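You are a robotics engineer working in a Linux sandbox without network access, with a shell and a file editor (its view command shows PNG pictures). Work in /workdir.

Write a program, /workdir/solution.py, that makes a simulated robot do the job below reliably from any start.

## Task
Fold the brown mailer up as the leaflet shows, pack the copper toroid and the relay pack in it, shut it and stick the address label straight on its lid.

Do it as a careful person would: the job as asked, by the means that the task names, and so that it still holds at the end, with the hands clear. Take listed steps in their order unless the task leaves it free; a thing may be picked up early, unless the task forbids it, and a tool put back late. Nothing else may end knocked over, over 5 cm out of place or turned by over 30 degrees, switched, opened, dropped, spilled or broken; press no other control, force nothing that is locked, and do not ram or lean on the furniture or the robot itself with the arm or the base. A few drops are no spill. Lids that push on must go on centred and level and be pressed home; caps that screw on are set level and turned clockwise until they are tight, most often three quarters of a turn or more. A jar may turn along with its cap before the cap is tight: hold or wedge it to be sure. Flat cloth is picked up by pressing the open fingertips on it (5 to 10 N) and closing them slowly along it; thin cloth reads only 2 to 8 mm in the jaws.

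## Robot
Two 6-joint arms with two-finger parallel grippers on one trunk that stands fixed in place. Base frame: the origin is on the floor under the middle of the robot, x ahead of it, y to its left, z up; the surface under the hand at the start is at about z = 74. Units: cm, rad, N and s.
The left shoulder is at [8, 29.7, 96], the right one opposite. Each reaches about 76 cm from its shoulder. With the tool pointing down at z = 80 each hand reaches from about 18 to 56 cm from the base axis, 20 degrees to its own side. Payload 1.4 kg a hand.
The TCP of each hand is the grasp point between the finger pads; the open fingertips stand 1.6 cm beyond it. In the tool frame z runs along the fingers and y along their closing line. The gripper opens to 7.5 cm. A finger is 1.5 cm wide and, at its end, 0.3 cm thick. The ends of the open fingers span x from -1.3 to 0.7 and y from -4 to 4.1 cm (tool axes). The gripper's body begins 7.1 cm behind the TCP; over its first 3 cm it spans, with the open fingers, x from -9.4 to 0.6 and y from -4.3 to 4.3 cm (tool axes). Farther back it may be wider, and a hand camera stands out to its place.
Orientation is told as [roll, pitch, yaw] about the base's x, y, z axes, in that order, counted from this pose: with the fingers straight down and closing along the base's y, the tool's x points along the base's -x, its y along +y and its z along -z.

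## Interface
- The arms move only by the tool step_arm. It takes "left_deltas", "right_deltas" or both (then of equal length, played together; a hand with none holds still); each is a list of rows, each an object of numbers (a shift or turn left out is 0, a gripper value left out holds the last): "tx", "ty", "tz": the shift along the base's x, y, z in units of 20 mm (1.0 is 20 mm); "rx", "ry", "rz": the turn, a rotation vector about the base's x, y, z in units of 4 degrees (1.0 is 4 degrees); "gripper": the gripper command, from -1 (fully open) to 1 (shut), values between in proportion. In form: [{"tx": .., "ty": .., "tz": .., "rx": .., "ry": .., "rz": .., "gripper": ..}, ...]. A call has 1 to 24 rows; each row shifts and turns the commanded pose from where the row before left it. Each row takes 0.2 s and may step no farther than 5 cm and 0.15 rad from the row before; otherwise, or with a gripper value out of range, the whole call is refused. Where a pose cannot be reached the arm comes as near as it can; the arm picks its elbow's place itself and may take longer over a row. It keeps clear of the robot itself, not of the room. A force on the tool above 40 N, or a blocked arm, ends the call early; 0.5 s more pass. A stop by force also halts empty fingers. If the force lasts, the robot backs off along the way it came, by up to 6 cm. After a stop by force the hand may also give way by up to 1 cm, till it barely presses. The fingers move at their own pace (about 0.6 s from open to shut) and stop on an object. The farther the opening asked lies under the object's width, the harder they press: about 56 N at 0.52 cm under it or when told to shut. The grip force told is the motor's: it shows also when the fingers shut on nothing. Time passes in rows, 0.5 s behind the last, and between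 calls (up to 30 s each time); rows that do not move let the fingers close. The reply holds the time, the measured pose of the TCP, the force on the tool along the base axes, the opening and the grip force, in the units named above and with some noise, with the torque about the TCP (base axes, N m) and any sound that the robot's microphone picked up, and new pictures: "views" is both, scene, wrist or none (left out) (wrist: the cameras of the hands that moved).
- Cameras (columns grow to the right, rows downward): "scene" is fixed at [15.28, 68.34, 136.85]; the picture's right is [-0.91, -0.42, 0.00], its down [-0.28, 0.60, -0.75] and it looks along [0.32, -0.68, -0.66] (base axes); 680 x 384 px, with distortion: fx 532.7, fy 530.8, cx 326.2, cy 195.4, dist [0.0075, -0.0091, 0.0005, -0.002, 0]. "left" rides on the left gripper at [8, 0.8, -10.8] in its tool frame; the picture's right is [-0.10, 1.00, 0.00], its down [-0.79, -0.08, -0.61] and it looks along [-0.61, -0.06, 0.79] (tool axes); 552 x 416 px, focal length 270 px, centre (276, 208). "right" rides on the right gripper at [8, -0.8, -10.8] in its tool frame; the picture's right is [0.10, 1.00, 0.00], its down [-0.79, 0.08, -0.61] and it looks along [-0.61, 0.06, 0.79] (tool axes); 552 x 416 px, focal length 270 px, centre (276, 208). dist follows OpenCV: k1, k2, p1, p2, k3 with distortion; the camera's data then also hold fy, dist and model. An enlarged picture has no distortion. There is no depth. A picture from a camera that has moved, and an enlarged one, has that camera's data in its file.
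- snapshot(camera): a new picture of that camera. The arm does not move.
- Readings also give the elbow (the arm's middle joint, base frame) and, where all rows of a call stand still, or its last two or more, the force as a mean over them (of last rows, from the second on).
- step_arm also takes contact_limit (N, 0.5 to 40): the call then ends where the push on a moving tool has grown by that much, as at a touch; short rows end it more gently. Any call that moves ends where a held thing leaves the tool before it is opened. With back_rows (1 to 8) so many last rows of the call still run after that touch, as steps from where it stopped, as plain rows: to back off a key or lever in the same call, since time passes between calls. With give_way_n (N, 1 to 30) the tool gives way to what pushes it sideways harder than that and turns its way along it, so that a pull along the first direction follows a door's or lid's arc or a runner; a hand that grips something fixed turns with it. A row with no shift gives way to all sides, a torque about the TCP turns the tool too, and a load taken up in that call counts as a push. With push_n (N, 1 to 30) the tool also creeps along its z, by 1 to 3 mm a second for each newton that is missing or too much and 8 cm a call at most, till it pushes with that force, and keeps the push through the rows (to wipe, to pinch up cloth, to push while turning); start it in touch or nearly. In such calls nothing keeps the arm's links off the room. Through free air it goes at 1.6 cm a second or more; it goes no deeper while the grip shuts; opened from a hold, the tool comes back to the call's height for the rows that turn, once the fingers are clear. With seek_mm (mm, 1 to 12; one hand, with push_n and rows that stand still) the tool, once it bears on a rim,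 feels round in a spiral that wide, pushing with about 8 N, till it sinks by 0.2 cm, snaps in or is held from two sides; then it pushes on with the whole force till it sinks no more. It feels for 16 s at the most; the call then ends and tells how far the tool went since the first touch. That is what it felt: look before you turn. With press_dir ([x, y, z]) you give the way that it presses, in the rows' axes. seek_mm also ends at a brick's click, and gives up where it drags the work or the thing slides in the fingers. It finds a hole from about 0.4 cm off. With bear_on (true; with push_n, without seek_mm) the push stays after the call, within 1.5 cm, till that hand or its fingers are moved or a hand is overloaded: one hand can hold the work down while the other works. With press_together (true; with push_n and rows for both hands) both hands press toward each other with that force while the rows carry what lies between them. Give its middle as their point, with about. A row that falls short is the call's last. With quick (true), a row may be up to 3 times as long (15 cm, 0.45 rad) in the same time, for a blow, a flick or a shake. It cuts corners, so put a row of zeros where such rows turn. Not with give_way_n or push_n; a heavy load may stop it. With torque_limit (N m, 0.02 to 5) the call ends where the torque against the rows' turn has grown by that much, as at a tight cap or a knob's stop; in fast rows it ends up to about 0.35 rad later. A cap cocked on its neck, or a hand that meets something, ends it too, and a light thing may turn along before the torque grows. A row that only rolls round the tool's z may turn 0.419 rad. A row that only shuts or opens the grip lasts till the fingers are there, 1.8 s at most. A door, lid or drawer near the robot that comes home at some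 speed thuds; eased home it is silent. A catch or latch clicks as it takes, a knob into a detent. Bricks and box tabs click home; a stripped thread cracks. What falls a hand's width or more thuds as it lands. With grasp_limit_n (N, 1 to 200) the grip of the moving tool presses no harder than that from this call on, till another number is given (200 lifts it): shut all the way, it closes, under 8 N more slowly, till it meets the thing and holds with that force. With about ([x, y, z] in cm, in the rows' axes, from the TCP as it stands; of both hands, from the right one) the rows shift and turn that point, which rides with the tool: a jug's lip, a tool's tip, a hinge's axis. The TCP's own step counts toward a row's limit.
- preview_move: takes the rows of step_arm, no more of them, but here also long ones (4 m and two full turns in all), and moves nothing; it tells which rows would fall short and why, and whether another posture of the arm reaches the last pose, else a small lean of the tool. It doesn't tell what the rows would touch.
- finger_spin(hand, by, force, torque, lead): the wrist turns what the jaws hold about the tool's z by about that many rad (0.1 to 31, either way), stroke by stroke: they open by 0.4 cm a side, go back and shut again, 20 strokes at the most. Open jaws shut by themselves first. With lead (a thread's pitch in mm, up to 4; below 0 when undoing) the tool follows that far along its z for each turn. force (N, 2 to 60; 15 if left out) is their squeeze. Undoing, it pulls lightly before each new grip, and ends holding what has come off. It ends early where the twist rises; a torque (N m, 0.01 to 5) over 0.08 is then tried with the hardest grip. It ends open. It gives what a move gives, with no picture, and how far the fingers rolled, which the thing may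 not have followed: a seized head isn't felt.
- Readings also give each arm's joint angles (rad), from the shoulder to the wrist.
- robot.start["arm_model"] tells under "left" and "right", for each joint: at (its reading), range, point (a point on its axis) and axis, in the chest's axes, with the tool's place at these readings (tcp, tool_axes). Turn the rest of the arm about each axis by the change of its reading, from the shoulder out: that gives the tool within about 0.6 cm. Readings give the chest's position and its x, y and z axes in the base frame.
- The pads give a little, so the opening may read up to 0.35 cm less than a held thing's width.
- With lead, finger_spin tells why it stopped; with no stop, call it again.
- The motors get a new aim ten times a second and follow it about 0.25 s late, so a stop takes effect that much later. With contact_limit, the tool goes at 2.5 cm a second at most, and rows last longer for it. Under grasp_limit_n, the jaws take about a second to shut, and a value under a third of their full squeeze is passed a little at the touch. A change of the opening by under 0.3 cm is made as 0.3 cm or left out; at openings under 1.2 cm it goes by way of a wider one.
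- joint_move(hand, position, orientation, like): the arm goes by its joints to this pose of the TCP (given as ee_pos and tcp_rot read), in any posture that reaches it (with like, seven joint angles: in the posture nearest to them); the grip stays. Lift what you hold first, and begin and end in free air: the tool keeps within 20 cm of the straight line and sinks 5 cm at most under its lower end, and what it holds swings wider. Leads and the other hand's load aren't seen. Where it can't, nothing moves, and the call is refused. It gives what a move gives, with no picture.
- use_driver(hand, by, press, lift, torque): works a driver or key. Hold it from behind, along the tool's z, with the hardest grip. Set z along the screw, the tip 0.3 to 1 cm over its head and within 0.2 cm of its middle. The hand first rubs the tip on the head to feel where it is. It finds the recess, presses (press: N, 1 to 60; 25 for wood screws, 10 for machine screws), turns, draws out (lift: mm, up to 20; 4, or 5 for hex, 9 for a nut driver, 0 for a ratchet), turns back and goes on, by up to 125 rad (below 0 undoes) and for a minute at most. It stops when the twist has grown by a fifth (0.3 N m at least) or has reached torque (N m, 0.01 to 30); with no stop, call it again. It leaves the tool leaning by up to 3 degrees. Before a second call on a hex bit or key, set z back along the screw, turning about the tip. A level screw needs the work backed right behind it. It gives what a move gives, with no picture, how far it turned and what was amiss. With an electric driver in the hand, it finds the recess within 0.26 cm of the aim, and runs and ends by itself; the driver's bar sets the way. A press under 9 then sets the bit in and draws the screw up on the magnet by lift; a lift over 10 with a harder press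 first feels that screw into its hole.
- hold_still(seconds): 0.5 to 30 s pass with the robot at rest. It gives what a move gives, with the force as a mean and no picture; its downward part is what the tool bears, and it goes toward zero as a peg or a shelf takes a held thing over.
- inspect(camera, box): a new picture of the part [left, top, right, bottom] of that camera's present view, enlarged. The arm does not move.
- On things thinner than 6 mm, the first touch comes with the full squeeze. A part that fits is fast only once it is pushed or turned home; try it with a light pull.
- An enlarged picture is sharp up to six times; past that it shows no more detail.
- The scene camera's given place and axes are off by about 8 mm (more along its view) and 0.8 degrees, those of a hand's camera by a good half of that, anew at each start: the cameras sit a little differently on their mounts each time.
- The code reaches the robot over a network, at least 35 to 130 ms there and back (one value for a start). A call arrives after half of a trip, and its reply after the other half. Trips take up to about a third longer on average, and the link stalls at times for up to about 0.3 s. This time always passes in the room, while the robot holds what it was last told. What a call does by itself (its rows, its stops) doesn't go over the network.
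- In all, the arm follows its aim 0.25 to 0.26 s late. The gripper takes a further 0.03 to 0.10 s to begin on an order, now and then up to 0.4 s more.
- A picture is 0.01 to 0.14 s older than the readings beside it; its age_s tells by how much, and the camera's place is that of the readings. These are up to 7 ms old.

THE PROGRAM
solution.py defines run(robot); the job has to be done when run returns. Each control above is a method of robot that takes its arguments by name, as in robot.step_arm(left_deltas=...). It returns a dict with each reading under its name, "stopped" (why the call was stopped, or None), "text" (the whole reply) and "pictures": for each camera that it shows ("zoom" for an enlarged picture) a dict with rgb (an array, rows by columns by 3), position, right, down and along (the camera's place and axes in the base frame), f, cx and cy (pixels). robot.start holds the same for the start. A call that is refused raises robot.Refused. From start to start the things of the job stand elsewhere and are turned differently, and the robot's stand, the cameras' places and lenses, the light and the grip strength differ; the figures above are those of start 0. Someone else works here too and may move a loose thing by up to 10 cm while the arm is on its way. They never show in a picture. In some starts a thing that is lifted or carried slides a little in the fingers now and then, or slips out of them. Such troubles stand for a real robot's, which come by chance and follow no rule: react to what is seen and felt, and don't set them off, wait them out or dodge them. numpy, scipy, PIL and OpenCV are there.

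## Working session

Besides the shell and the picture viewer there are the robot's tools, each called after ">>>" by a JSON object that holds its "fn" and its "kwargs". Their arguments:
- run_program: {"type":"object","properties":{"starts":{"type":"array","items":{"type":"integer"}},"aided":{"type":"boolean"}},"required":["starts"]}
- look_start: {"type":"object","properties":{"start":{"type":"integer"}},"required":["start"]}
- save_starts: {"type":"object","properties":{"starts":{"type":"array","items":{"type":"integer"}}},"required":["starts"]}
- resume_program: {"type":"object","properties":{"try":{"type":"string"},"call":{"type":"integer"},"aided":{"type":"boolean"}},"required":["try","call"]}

Start 0 reads:
time: 0.0
left_ee_pos: [30.64, 25.23, 102.24]
left_tcp_rot: [0.01, -0.003, -0.009]
left_wrist_force: [-0.2, 0.9, 0.0]
left_moment: [0.01, 0.03, -0.03]
left_grip_width: 7.5
left_finger_force: 0.1
left_joint angles: [0.171, 0.094, 0.0, 1.557, 1.487, 1.581, 0.162]
left_elbow: [10.38, 29.21, 122.28]
right_ee_pos: [26.92, -3.42, 95.34]
right_tcp_rot: [-0.002, -0.005, 0.021]
right_wrist_force: [0.4, -0.7, 0.0]
right_moment: [0.01, -0.01, 0.01]
right_grip_width: 7.5
right_finger_force: 0.1
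right_joint angles: [0.813, 0.368, 0.0, 1.491, 1.279, 1.576, 0.792]
right_elbow: [13.92, -21.6, 120.61]
chest position: [0.02, 0.01, 96.01]
chest axes: [[1.0, 0.0004, 0.0], [-0.0004, 1.0, 0.0], [0.0, 0.0, 1.0]]
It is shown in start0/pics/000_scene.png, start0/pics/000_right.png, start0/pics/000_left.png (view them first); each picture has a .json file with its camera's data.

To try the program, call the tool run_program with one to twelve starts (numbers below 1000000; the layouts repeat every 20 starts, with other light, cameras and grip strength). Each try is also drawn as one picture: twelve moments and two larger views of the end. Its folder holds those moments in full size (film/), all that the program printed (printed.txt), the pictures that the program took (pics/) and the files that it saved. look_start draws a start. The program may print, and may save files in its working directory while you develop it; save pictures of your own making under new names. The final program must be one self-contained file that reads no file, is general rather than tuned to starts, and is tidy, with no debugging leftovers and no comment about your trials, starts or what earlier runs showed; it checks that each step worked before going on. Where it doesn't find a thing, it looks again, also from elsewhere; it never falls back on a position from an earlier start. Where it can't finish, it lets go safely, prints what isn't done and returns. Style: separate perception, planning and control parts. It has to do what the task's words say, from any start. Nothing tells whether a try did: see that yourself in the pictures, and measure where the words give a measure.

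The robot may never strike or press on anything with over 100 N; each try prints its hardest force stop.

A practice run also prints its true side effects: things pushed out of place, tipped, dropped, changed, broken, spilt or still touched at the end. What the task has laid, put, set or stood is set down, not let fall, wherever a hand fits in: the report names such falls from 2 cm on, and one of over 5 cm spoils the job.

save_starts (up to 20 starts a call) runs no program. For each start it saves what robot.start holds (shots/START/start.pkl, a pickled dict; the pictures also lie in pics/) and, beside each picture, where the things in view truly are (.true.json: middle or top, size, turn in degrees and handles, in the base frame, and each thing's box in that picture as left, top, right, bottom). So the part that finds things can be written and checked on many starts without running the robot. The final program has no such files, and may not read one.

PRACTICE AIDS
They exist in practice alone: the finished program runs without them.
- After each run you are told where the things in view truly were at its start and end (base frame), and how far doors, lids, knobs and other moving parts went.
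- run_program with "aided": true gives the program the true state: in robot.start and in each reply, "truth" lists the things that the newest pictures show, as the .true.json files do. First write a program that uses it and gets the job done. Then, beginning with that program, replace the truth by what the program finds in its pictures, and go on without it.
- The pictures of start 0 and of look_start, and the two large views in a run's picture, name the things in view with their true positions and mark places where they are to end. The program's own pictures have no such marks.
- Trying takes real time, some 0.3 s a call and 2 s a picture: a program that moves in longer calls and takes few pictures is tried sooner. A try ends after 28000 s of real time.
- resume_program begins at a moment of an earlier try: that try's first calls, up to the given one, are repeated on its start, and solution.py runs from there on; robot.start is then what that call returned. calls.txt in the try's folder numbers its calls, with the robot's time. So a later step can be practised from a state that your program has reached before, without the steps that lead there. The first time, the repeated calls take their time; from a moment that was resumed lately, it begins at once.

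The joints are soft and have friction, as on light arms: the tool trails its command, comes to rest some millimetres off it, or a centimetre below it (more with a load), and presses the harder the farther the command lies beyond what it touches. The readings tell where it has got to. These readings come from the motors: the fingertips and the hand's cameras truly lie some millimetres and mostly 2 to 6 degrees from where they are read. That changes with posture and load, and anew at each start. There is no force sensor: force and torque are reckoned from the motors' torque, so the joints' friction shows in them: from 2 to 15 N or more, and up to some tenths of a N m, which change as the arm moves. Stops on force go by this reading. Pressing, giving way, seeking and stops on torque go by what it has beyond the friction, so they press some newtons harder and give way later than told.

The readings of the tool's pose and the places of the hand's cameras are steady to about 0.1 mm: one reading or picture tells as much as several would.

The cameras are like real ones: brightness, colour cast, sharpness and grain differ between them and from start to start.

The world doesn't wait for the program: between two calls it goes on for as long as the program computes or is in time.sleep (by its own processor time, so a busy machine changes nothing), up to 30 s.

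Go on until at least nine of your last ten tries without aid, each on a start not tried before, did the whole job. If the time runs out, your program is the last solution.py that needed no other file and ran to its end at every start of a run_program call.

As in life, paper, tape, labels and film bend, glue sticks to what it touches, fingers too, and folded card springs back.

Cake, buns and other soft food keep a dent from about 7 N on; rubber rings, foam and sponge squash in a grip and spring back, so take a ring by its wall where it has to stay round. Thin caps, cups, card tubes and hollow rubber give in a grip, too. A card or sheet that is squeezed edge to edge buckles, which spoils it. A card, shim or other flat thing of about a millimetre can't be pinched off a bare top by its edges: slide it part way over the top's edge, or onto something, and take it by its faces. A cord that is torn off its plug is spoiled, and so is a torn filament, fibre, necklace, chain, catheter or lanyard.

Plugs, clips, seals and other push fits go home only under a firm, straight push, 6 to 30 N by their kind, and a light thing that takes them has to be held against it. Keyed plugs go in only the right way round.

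```bash
cd /workdir; ls -laR . | head -50; cat start0/pics/*.json; nproc; free -g; python3 --version; pip list 2>/dev/null
```

```text
.:
total 16
drwxr-xr-x  4 agent agent 4096 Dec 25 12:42 .
drwxr-xr-x 22 root  root  4096 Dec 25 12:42 ..
drwxr-xr-x  2 agent agent 4096 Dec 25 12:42 pics
drwxr-xr-x  3 agent agent 4096 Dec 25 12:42 start0

./pics:
total 8
drwxr-xr-x 2 agent agent 4096 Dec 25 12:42 .
drwxr-xr-x 4 agent agent 4096 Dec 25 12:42 ..

./start0:
total 12
drwxr-xr-x 3 agent agent 4096 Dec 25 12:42 .
drwxr-xr-x 4 agent agent 4096 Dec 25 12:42 ..
drwxr-xr-x 2 agent agent 4096 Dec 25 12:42 pics

./start0/pics:
total 1108
drwxr-xr-x 2 agent agent   4096 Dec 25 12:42 .
drwxr-xr-x 3 agent agent   4096 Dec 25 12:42 ..
-rw-r--r-- 1 agent agent    196 Jan  1  1970 000_left.json
-rw-r--r-- 1 agent agent 341306 Jan  1  1970 000_left.png
-rw-r--r-- 1 agent agent    194 Jan  1  1970 000_right.json
-rw-r--r-- 1 agent agent 386669 Jan  1  1970 000_right.png
-rw-r--r-- 1 agent agent    273 Jan  1  1970 000_scene.json
-rw-r--r-- 1 agent agent 379190 Jan  1  1970 000_scene.png
{"position": [22.52, 26.0, 113.07], "right": [0.1071, 0.9942, 0.0115], "down": [0.7834, -0.0916, 0.6147], "along": [0.6121, -0.0568, -0.7888], "f": 270.3, "cx": 276.0, "cy": 208.0, "age_s": 0.029}{"position": [18.88, -4.27, 106.03], "right": [-0.1184, 0.993, -0.0012], "down": [0.7824, 0.094, 0.6156], "along": [0.6113, 0.0719, -0.788], "f": 270.3, "cx": 276.0, "cy": 208.0, "age_s": 0.034}{"position": [15.28, 68.34, 136.85], "right": [-0.907, -0.4211, 0.0], "down": [-0.2784, 0.5997, -0.7502], "along": [0.3159, -0.6804, -0.6612], "f": 532.7, "cx": 326.2, "cy": 195.4, "fy": 530.8, "dist": [0.0075, -0.0091, 0.0005, -0.002, 0], "model": "radial", "age_s": 0.08}2
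               total        used        free      shared  buff/cache   available
Mem:               3           0           3           0           0           3
Swap:              0           0           0
Python 3.13.15
```

View /workdir/start0/pics/000_scene.png

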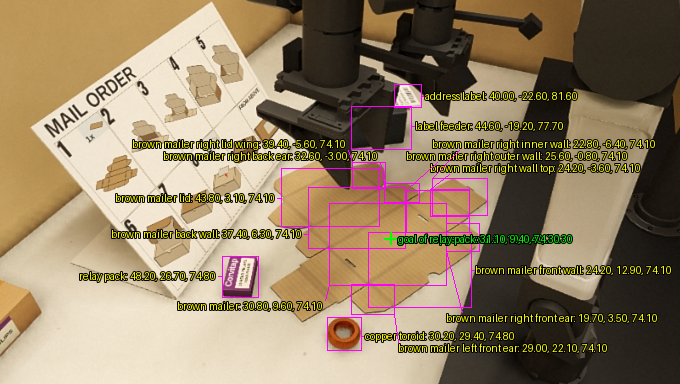

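View /workdir/start0/pics/000_right.png

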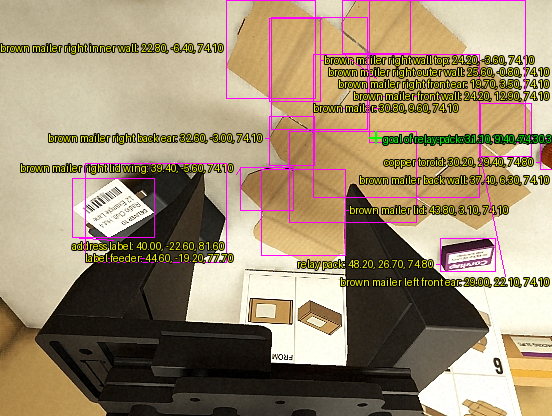

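View /workdir/start0/pics/000_left.png

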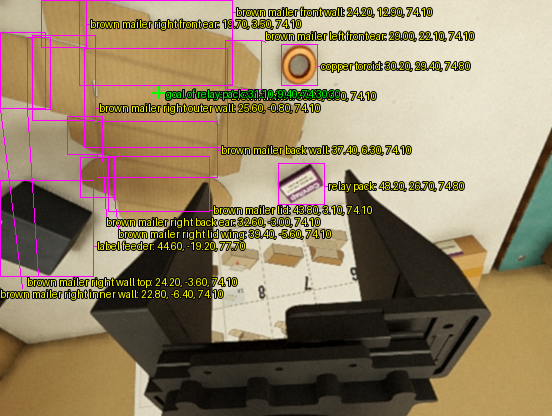

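>>> {"fn": "save_starts", "kwargs": {"starts": [0,1,2,3,4,5,6,7,8,9,10,11,12,13,14,15,16,17,18,19]}}

```text
shots/0: start.pkl, pics/000_scene.true.json, pics/000_right.true.json, pics/000_left.true.json
shots/1: start.pkl, pics/000_scene.true.json, pics/000_right.true.json, pics/000_left.true.json
shots/2: start.pkl, pics/000_scene.true.json, pics/000_right.true.json, pics/000_left.true.json
shots/3: start.pkl, pics/000_scene.true.json, pics/000_right.true.json, pics/000_left.true.json
shots/4: start.pkl, pics/000_scene.true.json, pics/000_right.true.json, pics/000_left.true.json
shots/5: start.pkl, pics/000_scene.true.json, pics/000_right.true.json, pics/000_left.true.json
shots/6: start.pkl, pics/000_scene.true.json, pics/000_right.true.json, pics/000_left.true.json
shots/7: start.pkl, pics/000_scene.true.json, pics/000_right.true.json, pics/000_left.true.json
shots/8: start.pkl, pics/000_scene.true.json, pics/000_right.true.json, pics/000_left.true.json
shots/9: start.pkl, pics/000_scene.true.json, pics/000_right.true.json, pics/000_left.true.json
shots/10: start.pkl, pics/000_scene.true.json, pics/000_right.true.json, pics/000_left.true.json
shots/11: start.pkl, pics/000_scene.true.json, pics/000_right.true.json, pics/000_left.true.json
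shots/12: start.pkl, pics/000_scene.true.json, pics/000_right.true.json, pics/000_left.true.json
shots/13: start.pkl, pics/000_scene.true.json, pics/000_right.true.json, pics/000_left.true.json
shots/14: start.pkl, pics/000_scene.true.json, pics/000_right.true.json, pics/000_left.true.json
shots/15: start.pkl, pics/000_scene.true.json, pics/000_right.true.json, pics/000_left.true.json
shots/16: start.pkl, pics/000_scene.true.json, pics/000_right.true.json, pics/000_left.true.json
shots/17: start.pkl, pics/000_scene.true.json, pics/000_right.true.json, pics/000_left.true.json
shots/18: start.pkl, pics/000_scene.true.json, pics/000_right.true.json, pics/000_left.true.json
shots/19: start.pkl, pics/000_scene.true.json, pics/000_right.true.json, pics/000_left.true.json
```

```bash
cd /workdir; ls -R shots | head -40; python3 -c "
import numpy, scipy, cv2, PIL; print(numpy.__version__, scipy.__version__, cv2.__version__, PIL.__version__)"; python3 -c "import matplotlib; print(matplotlib.__version__)"; which gcc g++ cc
```

```text
shots:
0
1
10
11
12
13
14
15
16
17
18
19
2
3
4
5
6
7
8
9

shots/0:
pics
start.pkl

shots/0/pics:
000_left.json
000_left.png
000_left.true.json
000_right.json
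000_right.png
000_right.true.json
000_scene.json
000_scene.png
000_scene.true.json

shots/1:
pics
start.pkl
2.3.5 1.16.1 4.12.0 12.3.0Traceback (most recent call last):
  File "<string>", line 1, in <module>
    import matplotlib; print(matplotlib.__version__)
    ^^^^^^^^^^^^^^^^^
ModuleNotFoundError: No module named 'matplotlib'
which: no gcc in (/usr/local/sbin:/usr/local/bin:/usr/sbin:/usr/bin:/sbin:/bin)
which: no g++ in (/usr/local/sbin:/usr/local/bin:/usr/sbin:/usr/bin:/sbin:/bin)
which: no cc in (/usr/local/sbin:/usr/local/bin:/usr/sbin:/usr/bin:/sbin:/bin)
```

```bash
cd /workdir; python3 -c "
import json,pickle
for c in ['scene','right','left']:
    d=json.load(open(f'shots/0/pics/000_{c}.true.json'))
    print(c, type(d))
    for t in (d if isinstance(d,list) else d.items()): print('  ',t)
s=pickle.load(open('shots/0/start.pkl','rb'))
for k,v in s.items():
    if k=='pictures':
        for c,p in v.items(): print(c,{a:(b.shape if hasattr(b,'shape') and b.ndim==3 else b) for a,b in p.items()})
    else: print(k,':',v)
"
```

```text
scene <class 'dict'>
   ('time_s', 0.0)
   ('things', [{'name': 'brown mailer', 'centre': [30.8, 9.6, 74.1], 'size': [17.6, 9.1, 0.3], 'yaw': -117.0, 'tilt': 0, 'foot_top_z': [74.0, 74.3], 'box': [329, 203, 446, 285]}, {'name': 'copper toroid', 'centre': [30.2, 29.4, 74.8], 'size': [4.6, 4.6, 1.7], 'yaw': 84.0, 'tilt': 0, 'foot_top_z': [74.0, 75.7], 'box': [327, 317, 361, 350]}, {'name': 'brown mailer inside', 'top': [31.1, 9.4, 74.3], 'size': [13.2, 6.4], 'yaw': -117.0}, {'name': 'relay pack', 'centre': [48.2, 26.7, 74.8], 'size': [6.6, 4.2, 1.7], 'yaw': -68.0, 'tilt': 0, 'foot_top_z': [74.0, 75.7], 'box': [222, 256, 258, 297]}, {'name': 'address label', 'centre': [40.0, -22.6, 81.6], 'size': [8.0, 5.2, 0.0], 'yaw': -54.0, 'tilt':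 0, 'foot_top_z': [81.5, 81.6], 'box': [394, 84, 421, 107]}, {'name': 'brown mailer right wall top', 'centre': [24.2, -3.6, 74.1], 'moves': 'turns', 'axis': [-0.89, 0.45, 0.0], 'pivot': [24.3, -3.3, 74.1], 'now': -0.0, 'shut_open': [90.0, 0.0], 'box': [430, 189, 469, 216]}, {'name': 'brown mailer right outer wall', 'centre': [25.6, -0.8, 74.1], 'moves': 'turns', 'axis': [-0.89, 0.45, 0.0], 'pivot': [26.8, 1.7, 74.1], 'now': -0.0, 'shut_open': [90.0, 0.0], 'box': [406, 190, 469, 232]}, {'name': 'brown mailer right inner wall', 'centre': [22.8, -6.4, 74.1], 'handles': [[21.9, -8.1, 74.1]], 'moves': 'turns', 'axis': [-0.89, 0.45, 0.0], 'pivot': [24.0, -3.9, 74.1], 'now': -0.0, 'shut_open': [90.0, 0.0], 'box': [432, 178, 487, 215]}, {'name': 'brown mailer right back ear', 'centre': [32.6, -3.0, 74.1], 'handles': [[31.6, -4.1, 74.1]], 'moves': 'turns', 'axis': [-0.89, 0.45, 0.0], 'pivot': [33.6, -1.3, 74.1], 'now': 0.0, 'shut_open': [90.0, 0.0], 'box': [384, 183, 419, 202]}, {'name': 'brown mailer right front ear', 'centre': [19.7, 3.5, 74.1], 'handles': [[19.4, 2.0, 74.1]], 'moves': 'turns', 'axis': [-0.89, 0.45, 0.0], 'pivot': [20.4, 5.3, 74.1], 'now': -0.0, 'shut_open': [90.0, 0.0], 'box': [446, 223, 479, 251]}, {'name': 'brown mailer right lid wing', 'centre': [39.4, -5.6, 74.1], 'handles': [[39.4, -7.7, 74.1]], 'moves': 'turns', 'axis': [-0.89, 0.45, 0.0], 'pivot': [40.2, -3.7, 74.1], 'now': 0.0, 'shut_open': [90.0, 0.0], 'box': [352, 162, 385, 188]}, {'name': 'brown mailer back wall', 'centre': [37.4, 6.3, 74.1], 'moves': 'turns', 'axis': [-0.45, -0.89, 0.0], 'pivot': [34.9, 7.5, 74.1], 'now': -0.0, 'shut_open': [90.0, 0.0], 'box': [308, 187, 405, 248]}, {'name': 'brown mailer front wall', 'centre': [24.2, 12.9, 74.1], 'moves': 'turns', 'axis': [0.45, 0.89, 0.0], 'pivot':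 [26.7, 11.6, 74.1], 'now': 0.0, 'shut_open': [90.0, 0.0], 'box': [368, 232, 471, 307]}, {'name': 'brown mailer lid', 'centre': [43.8, 3.1, 74.1], 'moves': 'turns', 'axis': [-0.45, -0.89, 0.0], 'pivot': [39.9, 5.0, 74.1], 'now': -0.0, 'shut_open': [90.0, 0.0], 'box': [281, 168, 379, 226]}, {'name': 'brown mailer left front ear', 'centre': [29.0, 22.1, 74.1], 'handles': [[30.0, 23.2, 74.1]], 'moves': 'turns', 'axis': [0.89, -0.45, 0.0], 'pivot': [27.9, 20.5, 74.1], 'now': -0.0, 'shut_open': [90.0, 0.0], 'box': [351, 284, 394, 314]}, {'name': 'label feeder', 'centre': [44.6, -19.2, 77.7], 'size': [12.0, 11.8, 7.5], 'yaw': -54.0, 'tilt': 0, 'foot_top_z': [74.0, 81.5], 'box': [351, 106, 411, 149]}])
right <class 'dict'>
   ('time_s', 0.0)
   ('things', [{'name': 'brown mailer', 'centre': [30.8, 9.6, 74.1], 'size': [17.6, 9.1, 0.3], 'yaw': -117.0, 'tilt': 0, 'foot_top_z': [74.0, 74.3], 'box': [313, 54, 479, 197]}, {'name': 'copper toroid', 'centre': [30.2, 29.4, 74.8], 'size': [4.6, 4.6, 1.7], 'yaw': 84.0, 'tilt': 0, 'foot_top_z': [74.0, 75.7], 'box': [540, 139, 552, 169]}, {'name': 'brown mailer inside', 'top': [31.1, 9.4, 74.3], 'size': [13.2, 6.4], 'yaw': -117.0}, {'name': 'relay pack', 'centre': [48.2, 26.7, 74.8], 'size': [6.6, 4.2, 1.7], 'yaw': -68.0, 'tilt': 0, 'foot_top_z': [74.0, 75.7], 'box': [440, 238, 495, 271]}, {'name': 'address label', 'centre': [40.0, -22.6, 81.6], 'size': [8.0, 5.2, 0.0], 'yaw': -54.0, 'tilt': 0, 'foot_top_z': [81.5, 81.6], 'box': [72, 178, 154, 237]}, {'name': 'brown mailer right wall top', 'centre': [24.2, -3.6, 74.1], 'moves': 'turns', 'axis': [-0.89, 0.45, 0.0], 'pivot': [24.3, -3.3, 74.1], 'now': -0.0, 'shut_open': [90.0, 0.0], 'box': [269, 18, 320, 101]}, {'name': 'brown mailer right outer wall', 'centre': [25.6, -0.8, 74.1], 'moves': 'turns',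 'axis': [-0.89, 0.45, 0.0], 'pivot': [26.8, 1.7, 74.1], 'now': -0.0, 'shut_open': [90.0, 0.0], 'box': [271, 17, 367, 129]}, {'name': 'brown mailer right inner wall', 'centre': [22.8, -6.4, 74.1], 'handles': [[21.9, -8.1, 74.1]], 'moves': 'turns', 'axis': [-0.89, 0.45, 0.0], 'pivot': [24.0, -3.9, 74.1], 'now': -0.0, 'shut_open': [90.0, 0.0], 'box': [226, 0, 315, 98]}, {'name': 'brown mailer right back ear', 'centre': [32.6, -3.0, 74.1], 'handles': [[31.6, -4.1, 74.1]], 'moves': 'turns', 'axis': [-0.89, 0.45, 0.0], 'pivot': [33.6, -1.3, 74.1], 'now': 0.0, 'shut_open': [90.0, 0.0], 'box': [269, 116, 314, 165]}, {'name': 'brown mailer right front ear', 'centre': [19.7, 3.5, 74.1], 'handles': [[19.4, 2.0, 74.1]], 'moves': 'turns', 'axis': [-0.89, 0.45, 0.0], 'pivot': [20.4, 5.3, 74.1], 'now': -0.0, 'shut_open': [90.0, 0.0], 'box': [342, 0, 410, 53]}, {'name': 'brown mailer right lid wing', 'centre': [39.4, -5.6, 74.1], 'handles': [[39.4, -7.7, 74.1]], 'moves': 'turns', 'axis': [-0.89, 0.45, 0.0], 'pivot': [40.2, -3.7, 74.1], 'now': 0.0, 'shut_open': [90.0, 0.0], 'box': [240, 167, 293, 210]}, {'name': 'brown mailer back wall', 'centre': [37.4, 6.3, 74.1], 'moves': 'turns', 'axis': [-0.45, -0.89, 0.0], 'pivot': [34.9, 7.5, 74.1], 'now': -0.0, 'shut_open': [90.0, 0.0], 'box': [289, 131, 416, 222]}, {'name': 'brown mailer front wall', 'centre': [24.2, 12.9, 74.1], 'moves': 'turns', 'axis': [0.45, 0.89, 0.0], 'pivot': [26.7, 11.6, 74.1], 'now': 0.0, 'shut_open': [90.0, 0.0], 'box': [369, 0, 525, 142]}, {'name': 'brown mailer lid', 'centre': [43.8, 3.1, 74.1], 'moves': 'turns', 'axis': [-0.45, -0.89, 0.0], 'pivot': [39.9, 5.0, 74.1], 'now': -0.0, 'shut_open': [90.0, 0.0], 'box': [261, 169, 345, 255]}, {'name': 'brown mailer left front ear', 'centre': [29.0, 22.1, 74.1], 'handles':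 [[30.0, 23.2, 74.1]], 'moves': 'turns', 'axis': [0.89, -0.45, 0.0], 'pivot': [27.9, 20.5, 74.1], 'now': -0.0, 'shut_open': [90.0, 0.0], 'box': [480, 103, 531, 156]}, {'name': 'label feeder', 'centre': [44.6, -19.2, 77.7], 'size': [12.0, 11.8, 7.5], 'yaw': -54.0, 'tilt': 0, 'foot_top_z': [74.0, 81.5], 'box': [85, 163, 226, 262]}])
left <class 'dict'>
   ('time_s', 0.0)
   ('things', [{'name': 'brown mailer', 'centre': [30.8, 9.6, 74.1], 'size': [17.6, 9.1, 0.3], 'yaw': -117.0, 'tilt': 0, 'foot_top_z': [74.0, 74.3], 'box': [84, 48, 227, 147]}, {'name': 'copper toroid', 'centre': [30.2, 29.4, 74.8], 'size': [4.6, 4.6, 1.7], 'yaw': 84.0, 'tilt': 0, 'foot_top_z': [74.0, 75.7], 'box': [281, 44, 317, 85]}, {'name': 'brown mailer inside', 'top': [31.1, 9.4, 74.3], 'size': [13.2, 6.4], 'yaw': -117.0}, {'name': 'relay pack', 'centre': [48.2, 26.7, 74.8], 'size': [6.6, 4.2, 1.7], 'yaw': -68.0, 'tilt': 0, 'foot_top_z': [74.0, 75.7], 'box': [278, 163, 324, 204]}, {'name': 'address label', 'centre': [40.0, -22.6, 81.6], 'size': [8.0, 5.2, 0.0], 'yaw': -54.0, 'tilt': 0, 'foot_top_z': [81.5, 81.6]}, {'name': 'brown mailer right wall top', 'centre': [24.2, -3.6, 74.1], 'moves': 'turns', 'axis': [-0.89, 0.45, 0.0], 'pivot': [24.3, -3.3, 74.1], 'now': -0.0, 'shut_open': [90.0, 0.0], 'box': [27, 37, 50, 109]}, {'name': 'brown mailer right outer wall', 'centre': [25.6, -0.8, 74.1], 'moves': 'turns', 'axis': [-0.89, 0.45, 0.0], 'pivot': [26.8, 1.7, 74.1], 'now': -0.0, 'shut_open': [90.0, 0.0], 'box': [32, 35, 95, 120]}, {'name': 'brown mailer right inner wall', 'centre': [22.8, -6.4, 74.1], 'handles': [[21.9, -8.1, 74.1]], 'moves': 'turns', 'axis': [-0.89, 0.45, 0.0], 'pivot': [24.0, -3.9, 74.1], 'now': -0.0, 'shut_open': [90.0, 0.0], 'box': [0, 32, 45, 108]}, {'name': 'brown mailer right back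 ear', 'centre': [32.6, -3.0, 74.1], 'handles': [[31.6, -4.1, 74.1]], 'moves': 'turns', 'axis': [-0.89, 0.45, 0.0], 'pivot': [33.6, -1.3, 74.1], 'now': 0.0, 'shut_open': [90.0, 0.0], 'box': [67, 116, 102, 154]}, {'name': 'brown mailer right front ear', 'centre': [19.7, 3.5, 74.1], 'handles': [[19.4, 2.0, 74.1]], 'moves': 'turns', 'axis': [-0.89, 0.45, 0.0], 'pivot': [20.4, 5.3, 74.1], 'now': -0.0, 'shut_open': [90.0, 0.0], 'box': [41, 0, 86, 47]}, {'name': 'brown mailer right lid wing', 'centre': [39.4, -5.6, 74.1], 'handles': [[39.4, -7.7, 74.1]], 'moves': 'turns', 'axis': [-0.89, 0.45, 0.0], 'pivot': [40.2, -3.7, 74.1], 'now': 0.0, 'shut_open': [90.0, 0.0], 'box': [80, 157, 114, 197]}, {'name': 'brown mailer back wall', 'centre': [37.4, 6.3, 74.1], 'moves': 'turns', 'axis': [-0.45, -0.89, 0.0], 'pivot': [34.9, 7.5, 74.1], 'now': -0.0, 'shut_open': [90.0, 0.0], 'box': [97, 121, 217, 177]}, {'name': 'brown mailer front wall', 'centre': [24.2, 12.9, 74.1], 'moves': 'turns', 'axis': [0.45, 0.89, 0.0], 'pivot': [26.7, 11.6, 74.1], 'now': 0.0, 'shut_open': [90.0, 0.0], 'box': [79, 0, 232, 85]}, {'name': 'brown mailer lid', 'centre': [43.8, 3.1, 74.1], 'moves': 'turns', 'axis': [-0.45, -0.89, 0.0], 'pivot': [39.9, 5.0, 74.1], 'now': -0.0, 'shut_open': [90.0, 0.0], 'box': [108, 156, 209, 211]}, {'name': 'brown mailer left front ear', 'centre': [29.0, 22.1, 74.1], 'handles': [[30.0, 23.2, 74.1]], 'moves': 'turns', 'axis': [0.89, -0.45, 0.0], 'pivot': [27.9, 20.5, 74.1], 'now': -0.0, 'shut_open': [90.0, 0.0], 'box': [225, 40, 261, 89]}, {'name': 'label feeder', 'centre': [44.6, -19.2, 77.7], 'size': [12.0, 11.8, 7.5], 'yaw': -54.0, 'tilt': 0, 'foot_top_z': [74.0, 81.5], 'box': [0, 180, 93, 276]}])
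stopped : None
text : time: 0.0
left_ee_pos: [30.64, 25.23, 102.24]
left_tcp_rot: [0.01, -0.003, -0.009]
left_wrist_force: [-0.2, 0.9, 0.0]
left_moment: [0.01, 0.03, -0.03]
left_grip_width: 7.5
left_finger_force: 0.1
left_joint angles: [0.171, 0.094, 0.0, 1.557, 1.487, 1.581, 0.162]
left_elbow: [10.38, 29.21, 122.28]
right_ee_pos: [26.92, -3.42, 95.34]
right_tcp_rot: [-0.002, -0.005, 0.021]
right_wrist_force: [0.4, -0.7, 0.0]
right_moment: [0.01, -0.01, 0.01]
right_grip_width: 7.5
right_finger_force: 0.1
right_joint angles: [0.813, 0.368, 0.0, 1.491, 1.279, 1.576, 0.792]
right_elbow: [13.92, -21.6, 120.61]
chest position: [0.02, 0.01, 96.01]
chest axes: [[1.0, 0.0004, 0.0], [-0.0004, 1.0, 0.0], [0.0, 0.0, 1.0]]
time : 0.0
left_ee_pos : [30.64, 25.23, 102.24]
left_tcp_rot : [0.01, -0.003, -0.009]
left_wrist_force : [-0.2, 0.9, 0.0]
left_moment : [0.01, 0.03, -0.03]
left_grip_width : 7.5
left_finger_force : 0.1
left_joint angles : [0.171, 0.094, 0.0, 1.557, 1.487, 1.581, 0.162]
left_elbow : [10.38, 29.21, 122.28]
right_ee_pos : [26.92, -3.42, 95.34]
right_tcp_rot : [-0.002, -0.005, 0.021]
right_wrist_force : [0.4, -0.7, 0.0]
right_moment : [0.01, -0.01, 0.01]
right_grip_width : 7.5
right_finger_force : 0.1
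right_joint angles : [0.813, 0.368, 0.0, 1.491, 1.279, 1.576, 0.792]
right_elbow : [13.92, -21.6, 120.61]
chest position : [0.02, 0.01, 96.01]
chest axes : [[1.0, 0.0004, 0.0], [-0.0004, 1.0, 0.0], [0.0, 0.0, 1.0]]
scene {'position': array([ 15.28,  68.34, 136.85]), 'right': array([-0.907 , -0.4211,  0.    ]), 'down': array([-0.2784,  0.5997, -0.7502]), 'along': array([ 0.3159, -0.6804, -0.6612]), 'f': 532.7, 'cx': 326.2, 'cy': 195.4, 'fy': 530.8, 'dist': array([ 0.0075, -0.0091,  0.0005, -0.002 ,  0.    ]), 'model': 'radial', 'age_s': 0.08, 'rgb': (384, 680, 3)}
right {'position': array([ 18.88,  -4.27, 106.03]), 'right': array([-0.1184,  0.993 , -0.0012]), 'down': array([0.7824, 0.094 , 0.6156]), 'along': array([ 0.6113,  0.0719, -0.788 ]), 'f': 270.3, 'cx': 276.0, 'cy': 208.0, 'age_s': 0.034, 'rgb': (416, 552, 3)}
left {'position': array([ 22.52,  26.  , 113.07]), 'right': array([0.1071, 0.9942, 0.0115]), 'down': array([ 0.7834, -0.0916,  0.6147]), 'along': array([ 0.6121, -0.0568, -0.7888]), 'f': 270.3, 'cx': 276.0, 'cy': 208.0, 'age_s': 0.029, 'rgb': (416, 552, 3)}
arm_model : {'left': {'at': [0.17122, 0.09495, 0.0, 1.55648, 1.48789, 1.58179, 0.16179], 'range': [[-2.58309, 3.01942], [-1.53589, 2.05949], [0.0, 0.0], [0.03491, 3.05433], [-1.53589, 1.53589], [0.03491, 3.10669], [-2.05949, 2.05949]], 'point': [[6.0, 30.0, -4.09], [7.97, 29.66, 0.0], [7.97, 29.66, 0.0], [10.44, 29.23, 26.28], [34.98, 24.99, 30.29], [38.89, 24.31, 22.9], [35.01, 25.02, 19.36]], 'axis': [[0.0, 0.0, -1.0], [0.1704, 0.9854, 0.0], [0.0, 0.0, 0.0], [0.1704, 0.9854, 0.0], [0.1704, 0.9854, 0.0], [0.9854, -0.1704, 0.0023], [-0.0042, -0.0104, 0.9999]], 'slides': [False, False, False, False, False, False, False], 'tcp': [30.66, 25.2, 6.24], 'tool_axes': [[-0.9999, 0.0094, -0.0041], [0.0094, 0.9999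, 0.0104], [0.0042, 0.0104, -0.9999]]}, 'right': {'at': [0.81315, 0.36896, 0.0, 1.49121, 1.2795, 1.57533, 0.79186], 'range': [[-2.58309, 3.01942], [-1.53589, 2.05949], [0.0, 0.0], [0.03491, 3.05433], [-1.53589, 1.53589], [0.03491, 3.10669], [-2.05949, 2.05949]], 'point': [[6.0, -30.0, -4.09], [7.37, -28.55, 0.0], [7.37, -28.55, 0.0], [13.92, -21.63, 24.62], [31.23, -3.33, 23.38], [33.96, -0.45, 15.99], [31.26, -3.33, 12.45]], 'axis': [[0.0, 0.0, 1.0], [-0.7264, 0.6872, 0.0], [0.0, 0.0, 0.0], [-0.7264, 0.6872, 0.0], [-0.7264, 0.6872, 0.0], [-0.6872, -0.7264, -0.0019], [0.0045, -0.0017, -1.0]], 'slides': [False, False, False, False, False, False, False], 'tcp': [26.92, -3.44, -0.67], 'tool_axes': [[-0.9998, -0.0212, -0.0045], [-0.0212, 0.9998, -0.0018], [0.0045, -0.0017, -1.0]]}}
```

```bash
cd /workdir; mkdir -p v; python3 -c "
import cv2,numpy as np
for g in range(2):
    ims=[cv2.imread(f'shots/{i}/pics/000_scene.png') for i in range(g*10,g*10+10)]
    for i,im in enumerate(ims): cv2.putText(im,str(g*10+i),(5,25),0,0.9,(0,0,255),2)
    ims+= [np.zeros_like(ims[0])]*2
    M=np.vstack([np.hstack(ims[r*3:r*3+3]) for r in range(4)])
    cv2.imwrite(f'v/m{g}.jpg',M,[1,90])
im=cv2.imread('shots/0/pics/000_scene.png'); cv2.imwrite('v/a.png',cv2.resize(im,None,fx=2.5,fy=2.5,interpolation=cv2.INTER_CUBIC))
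"
```

```text
(no output)
```

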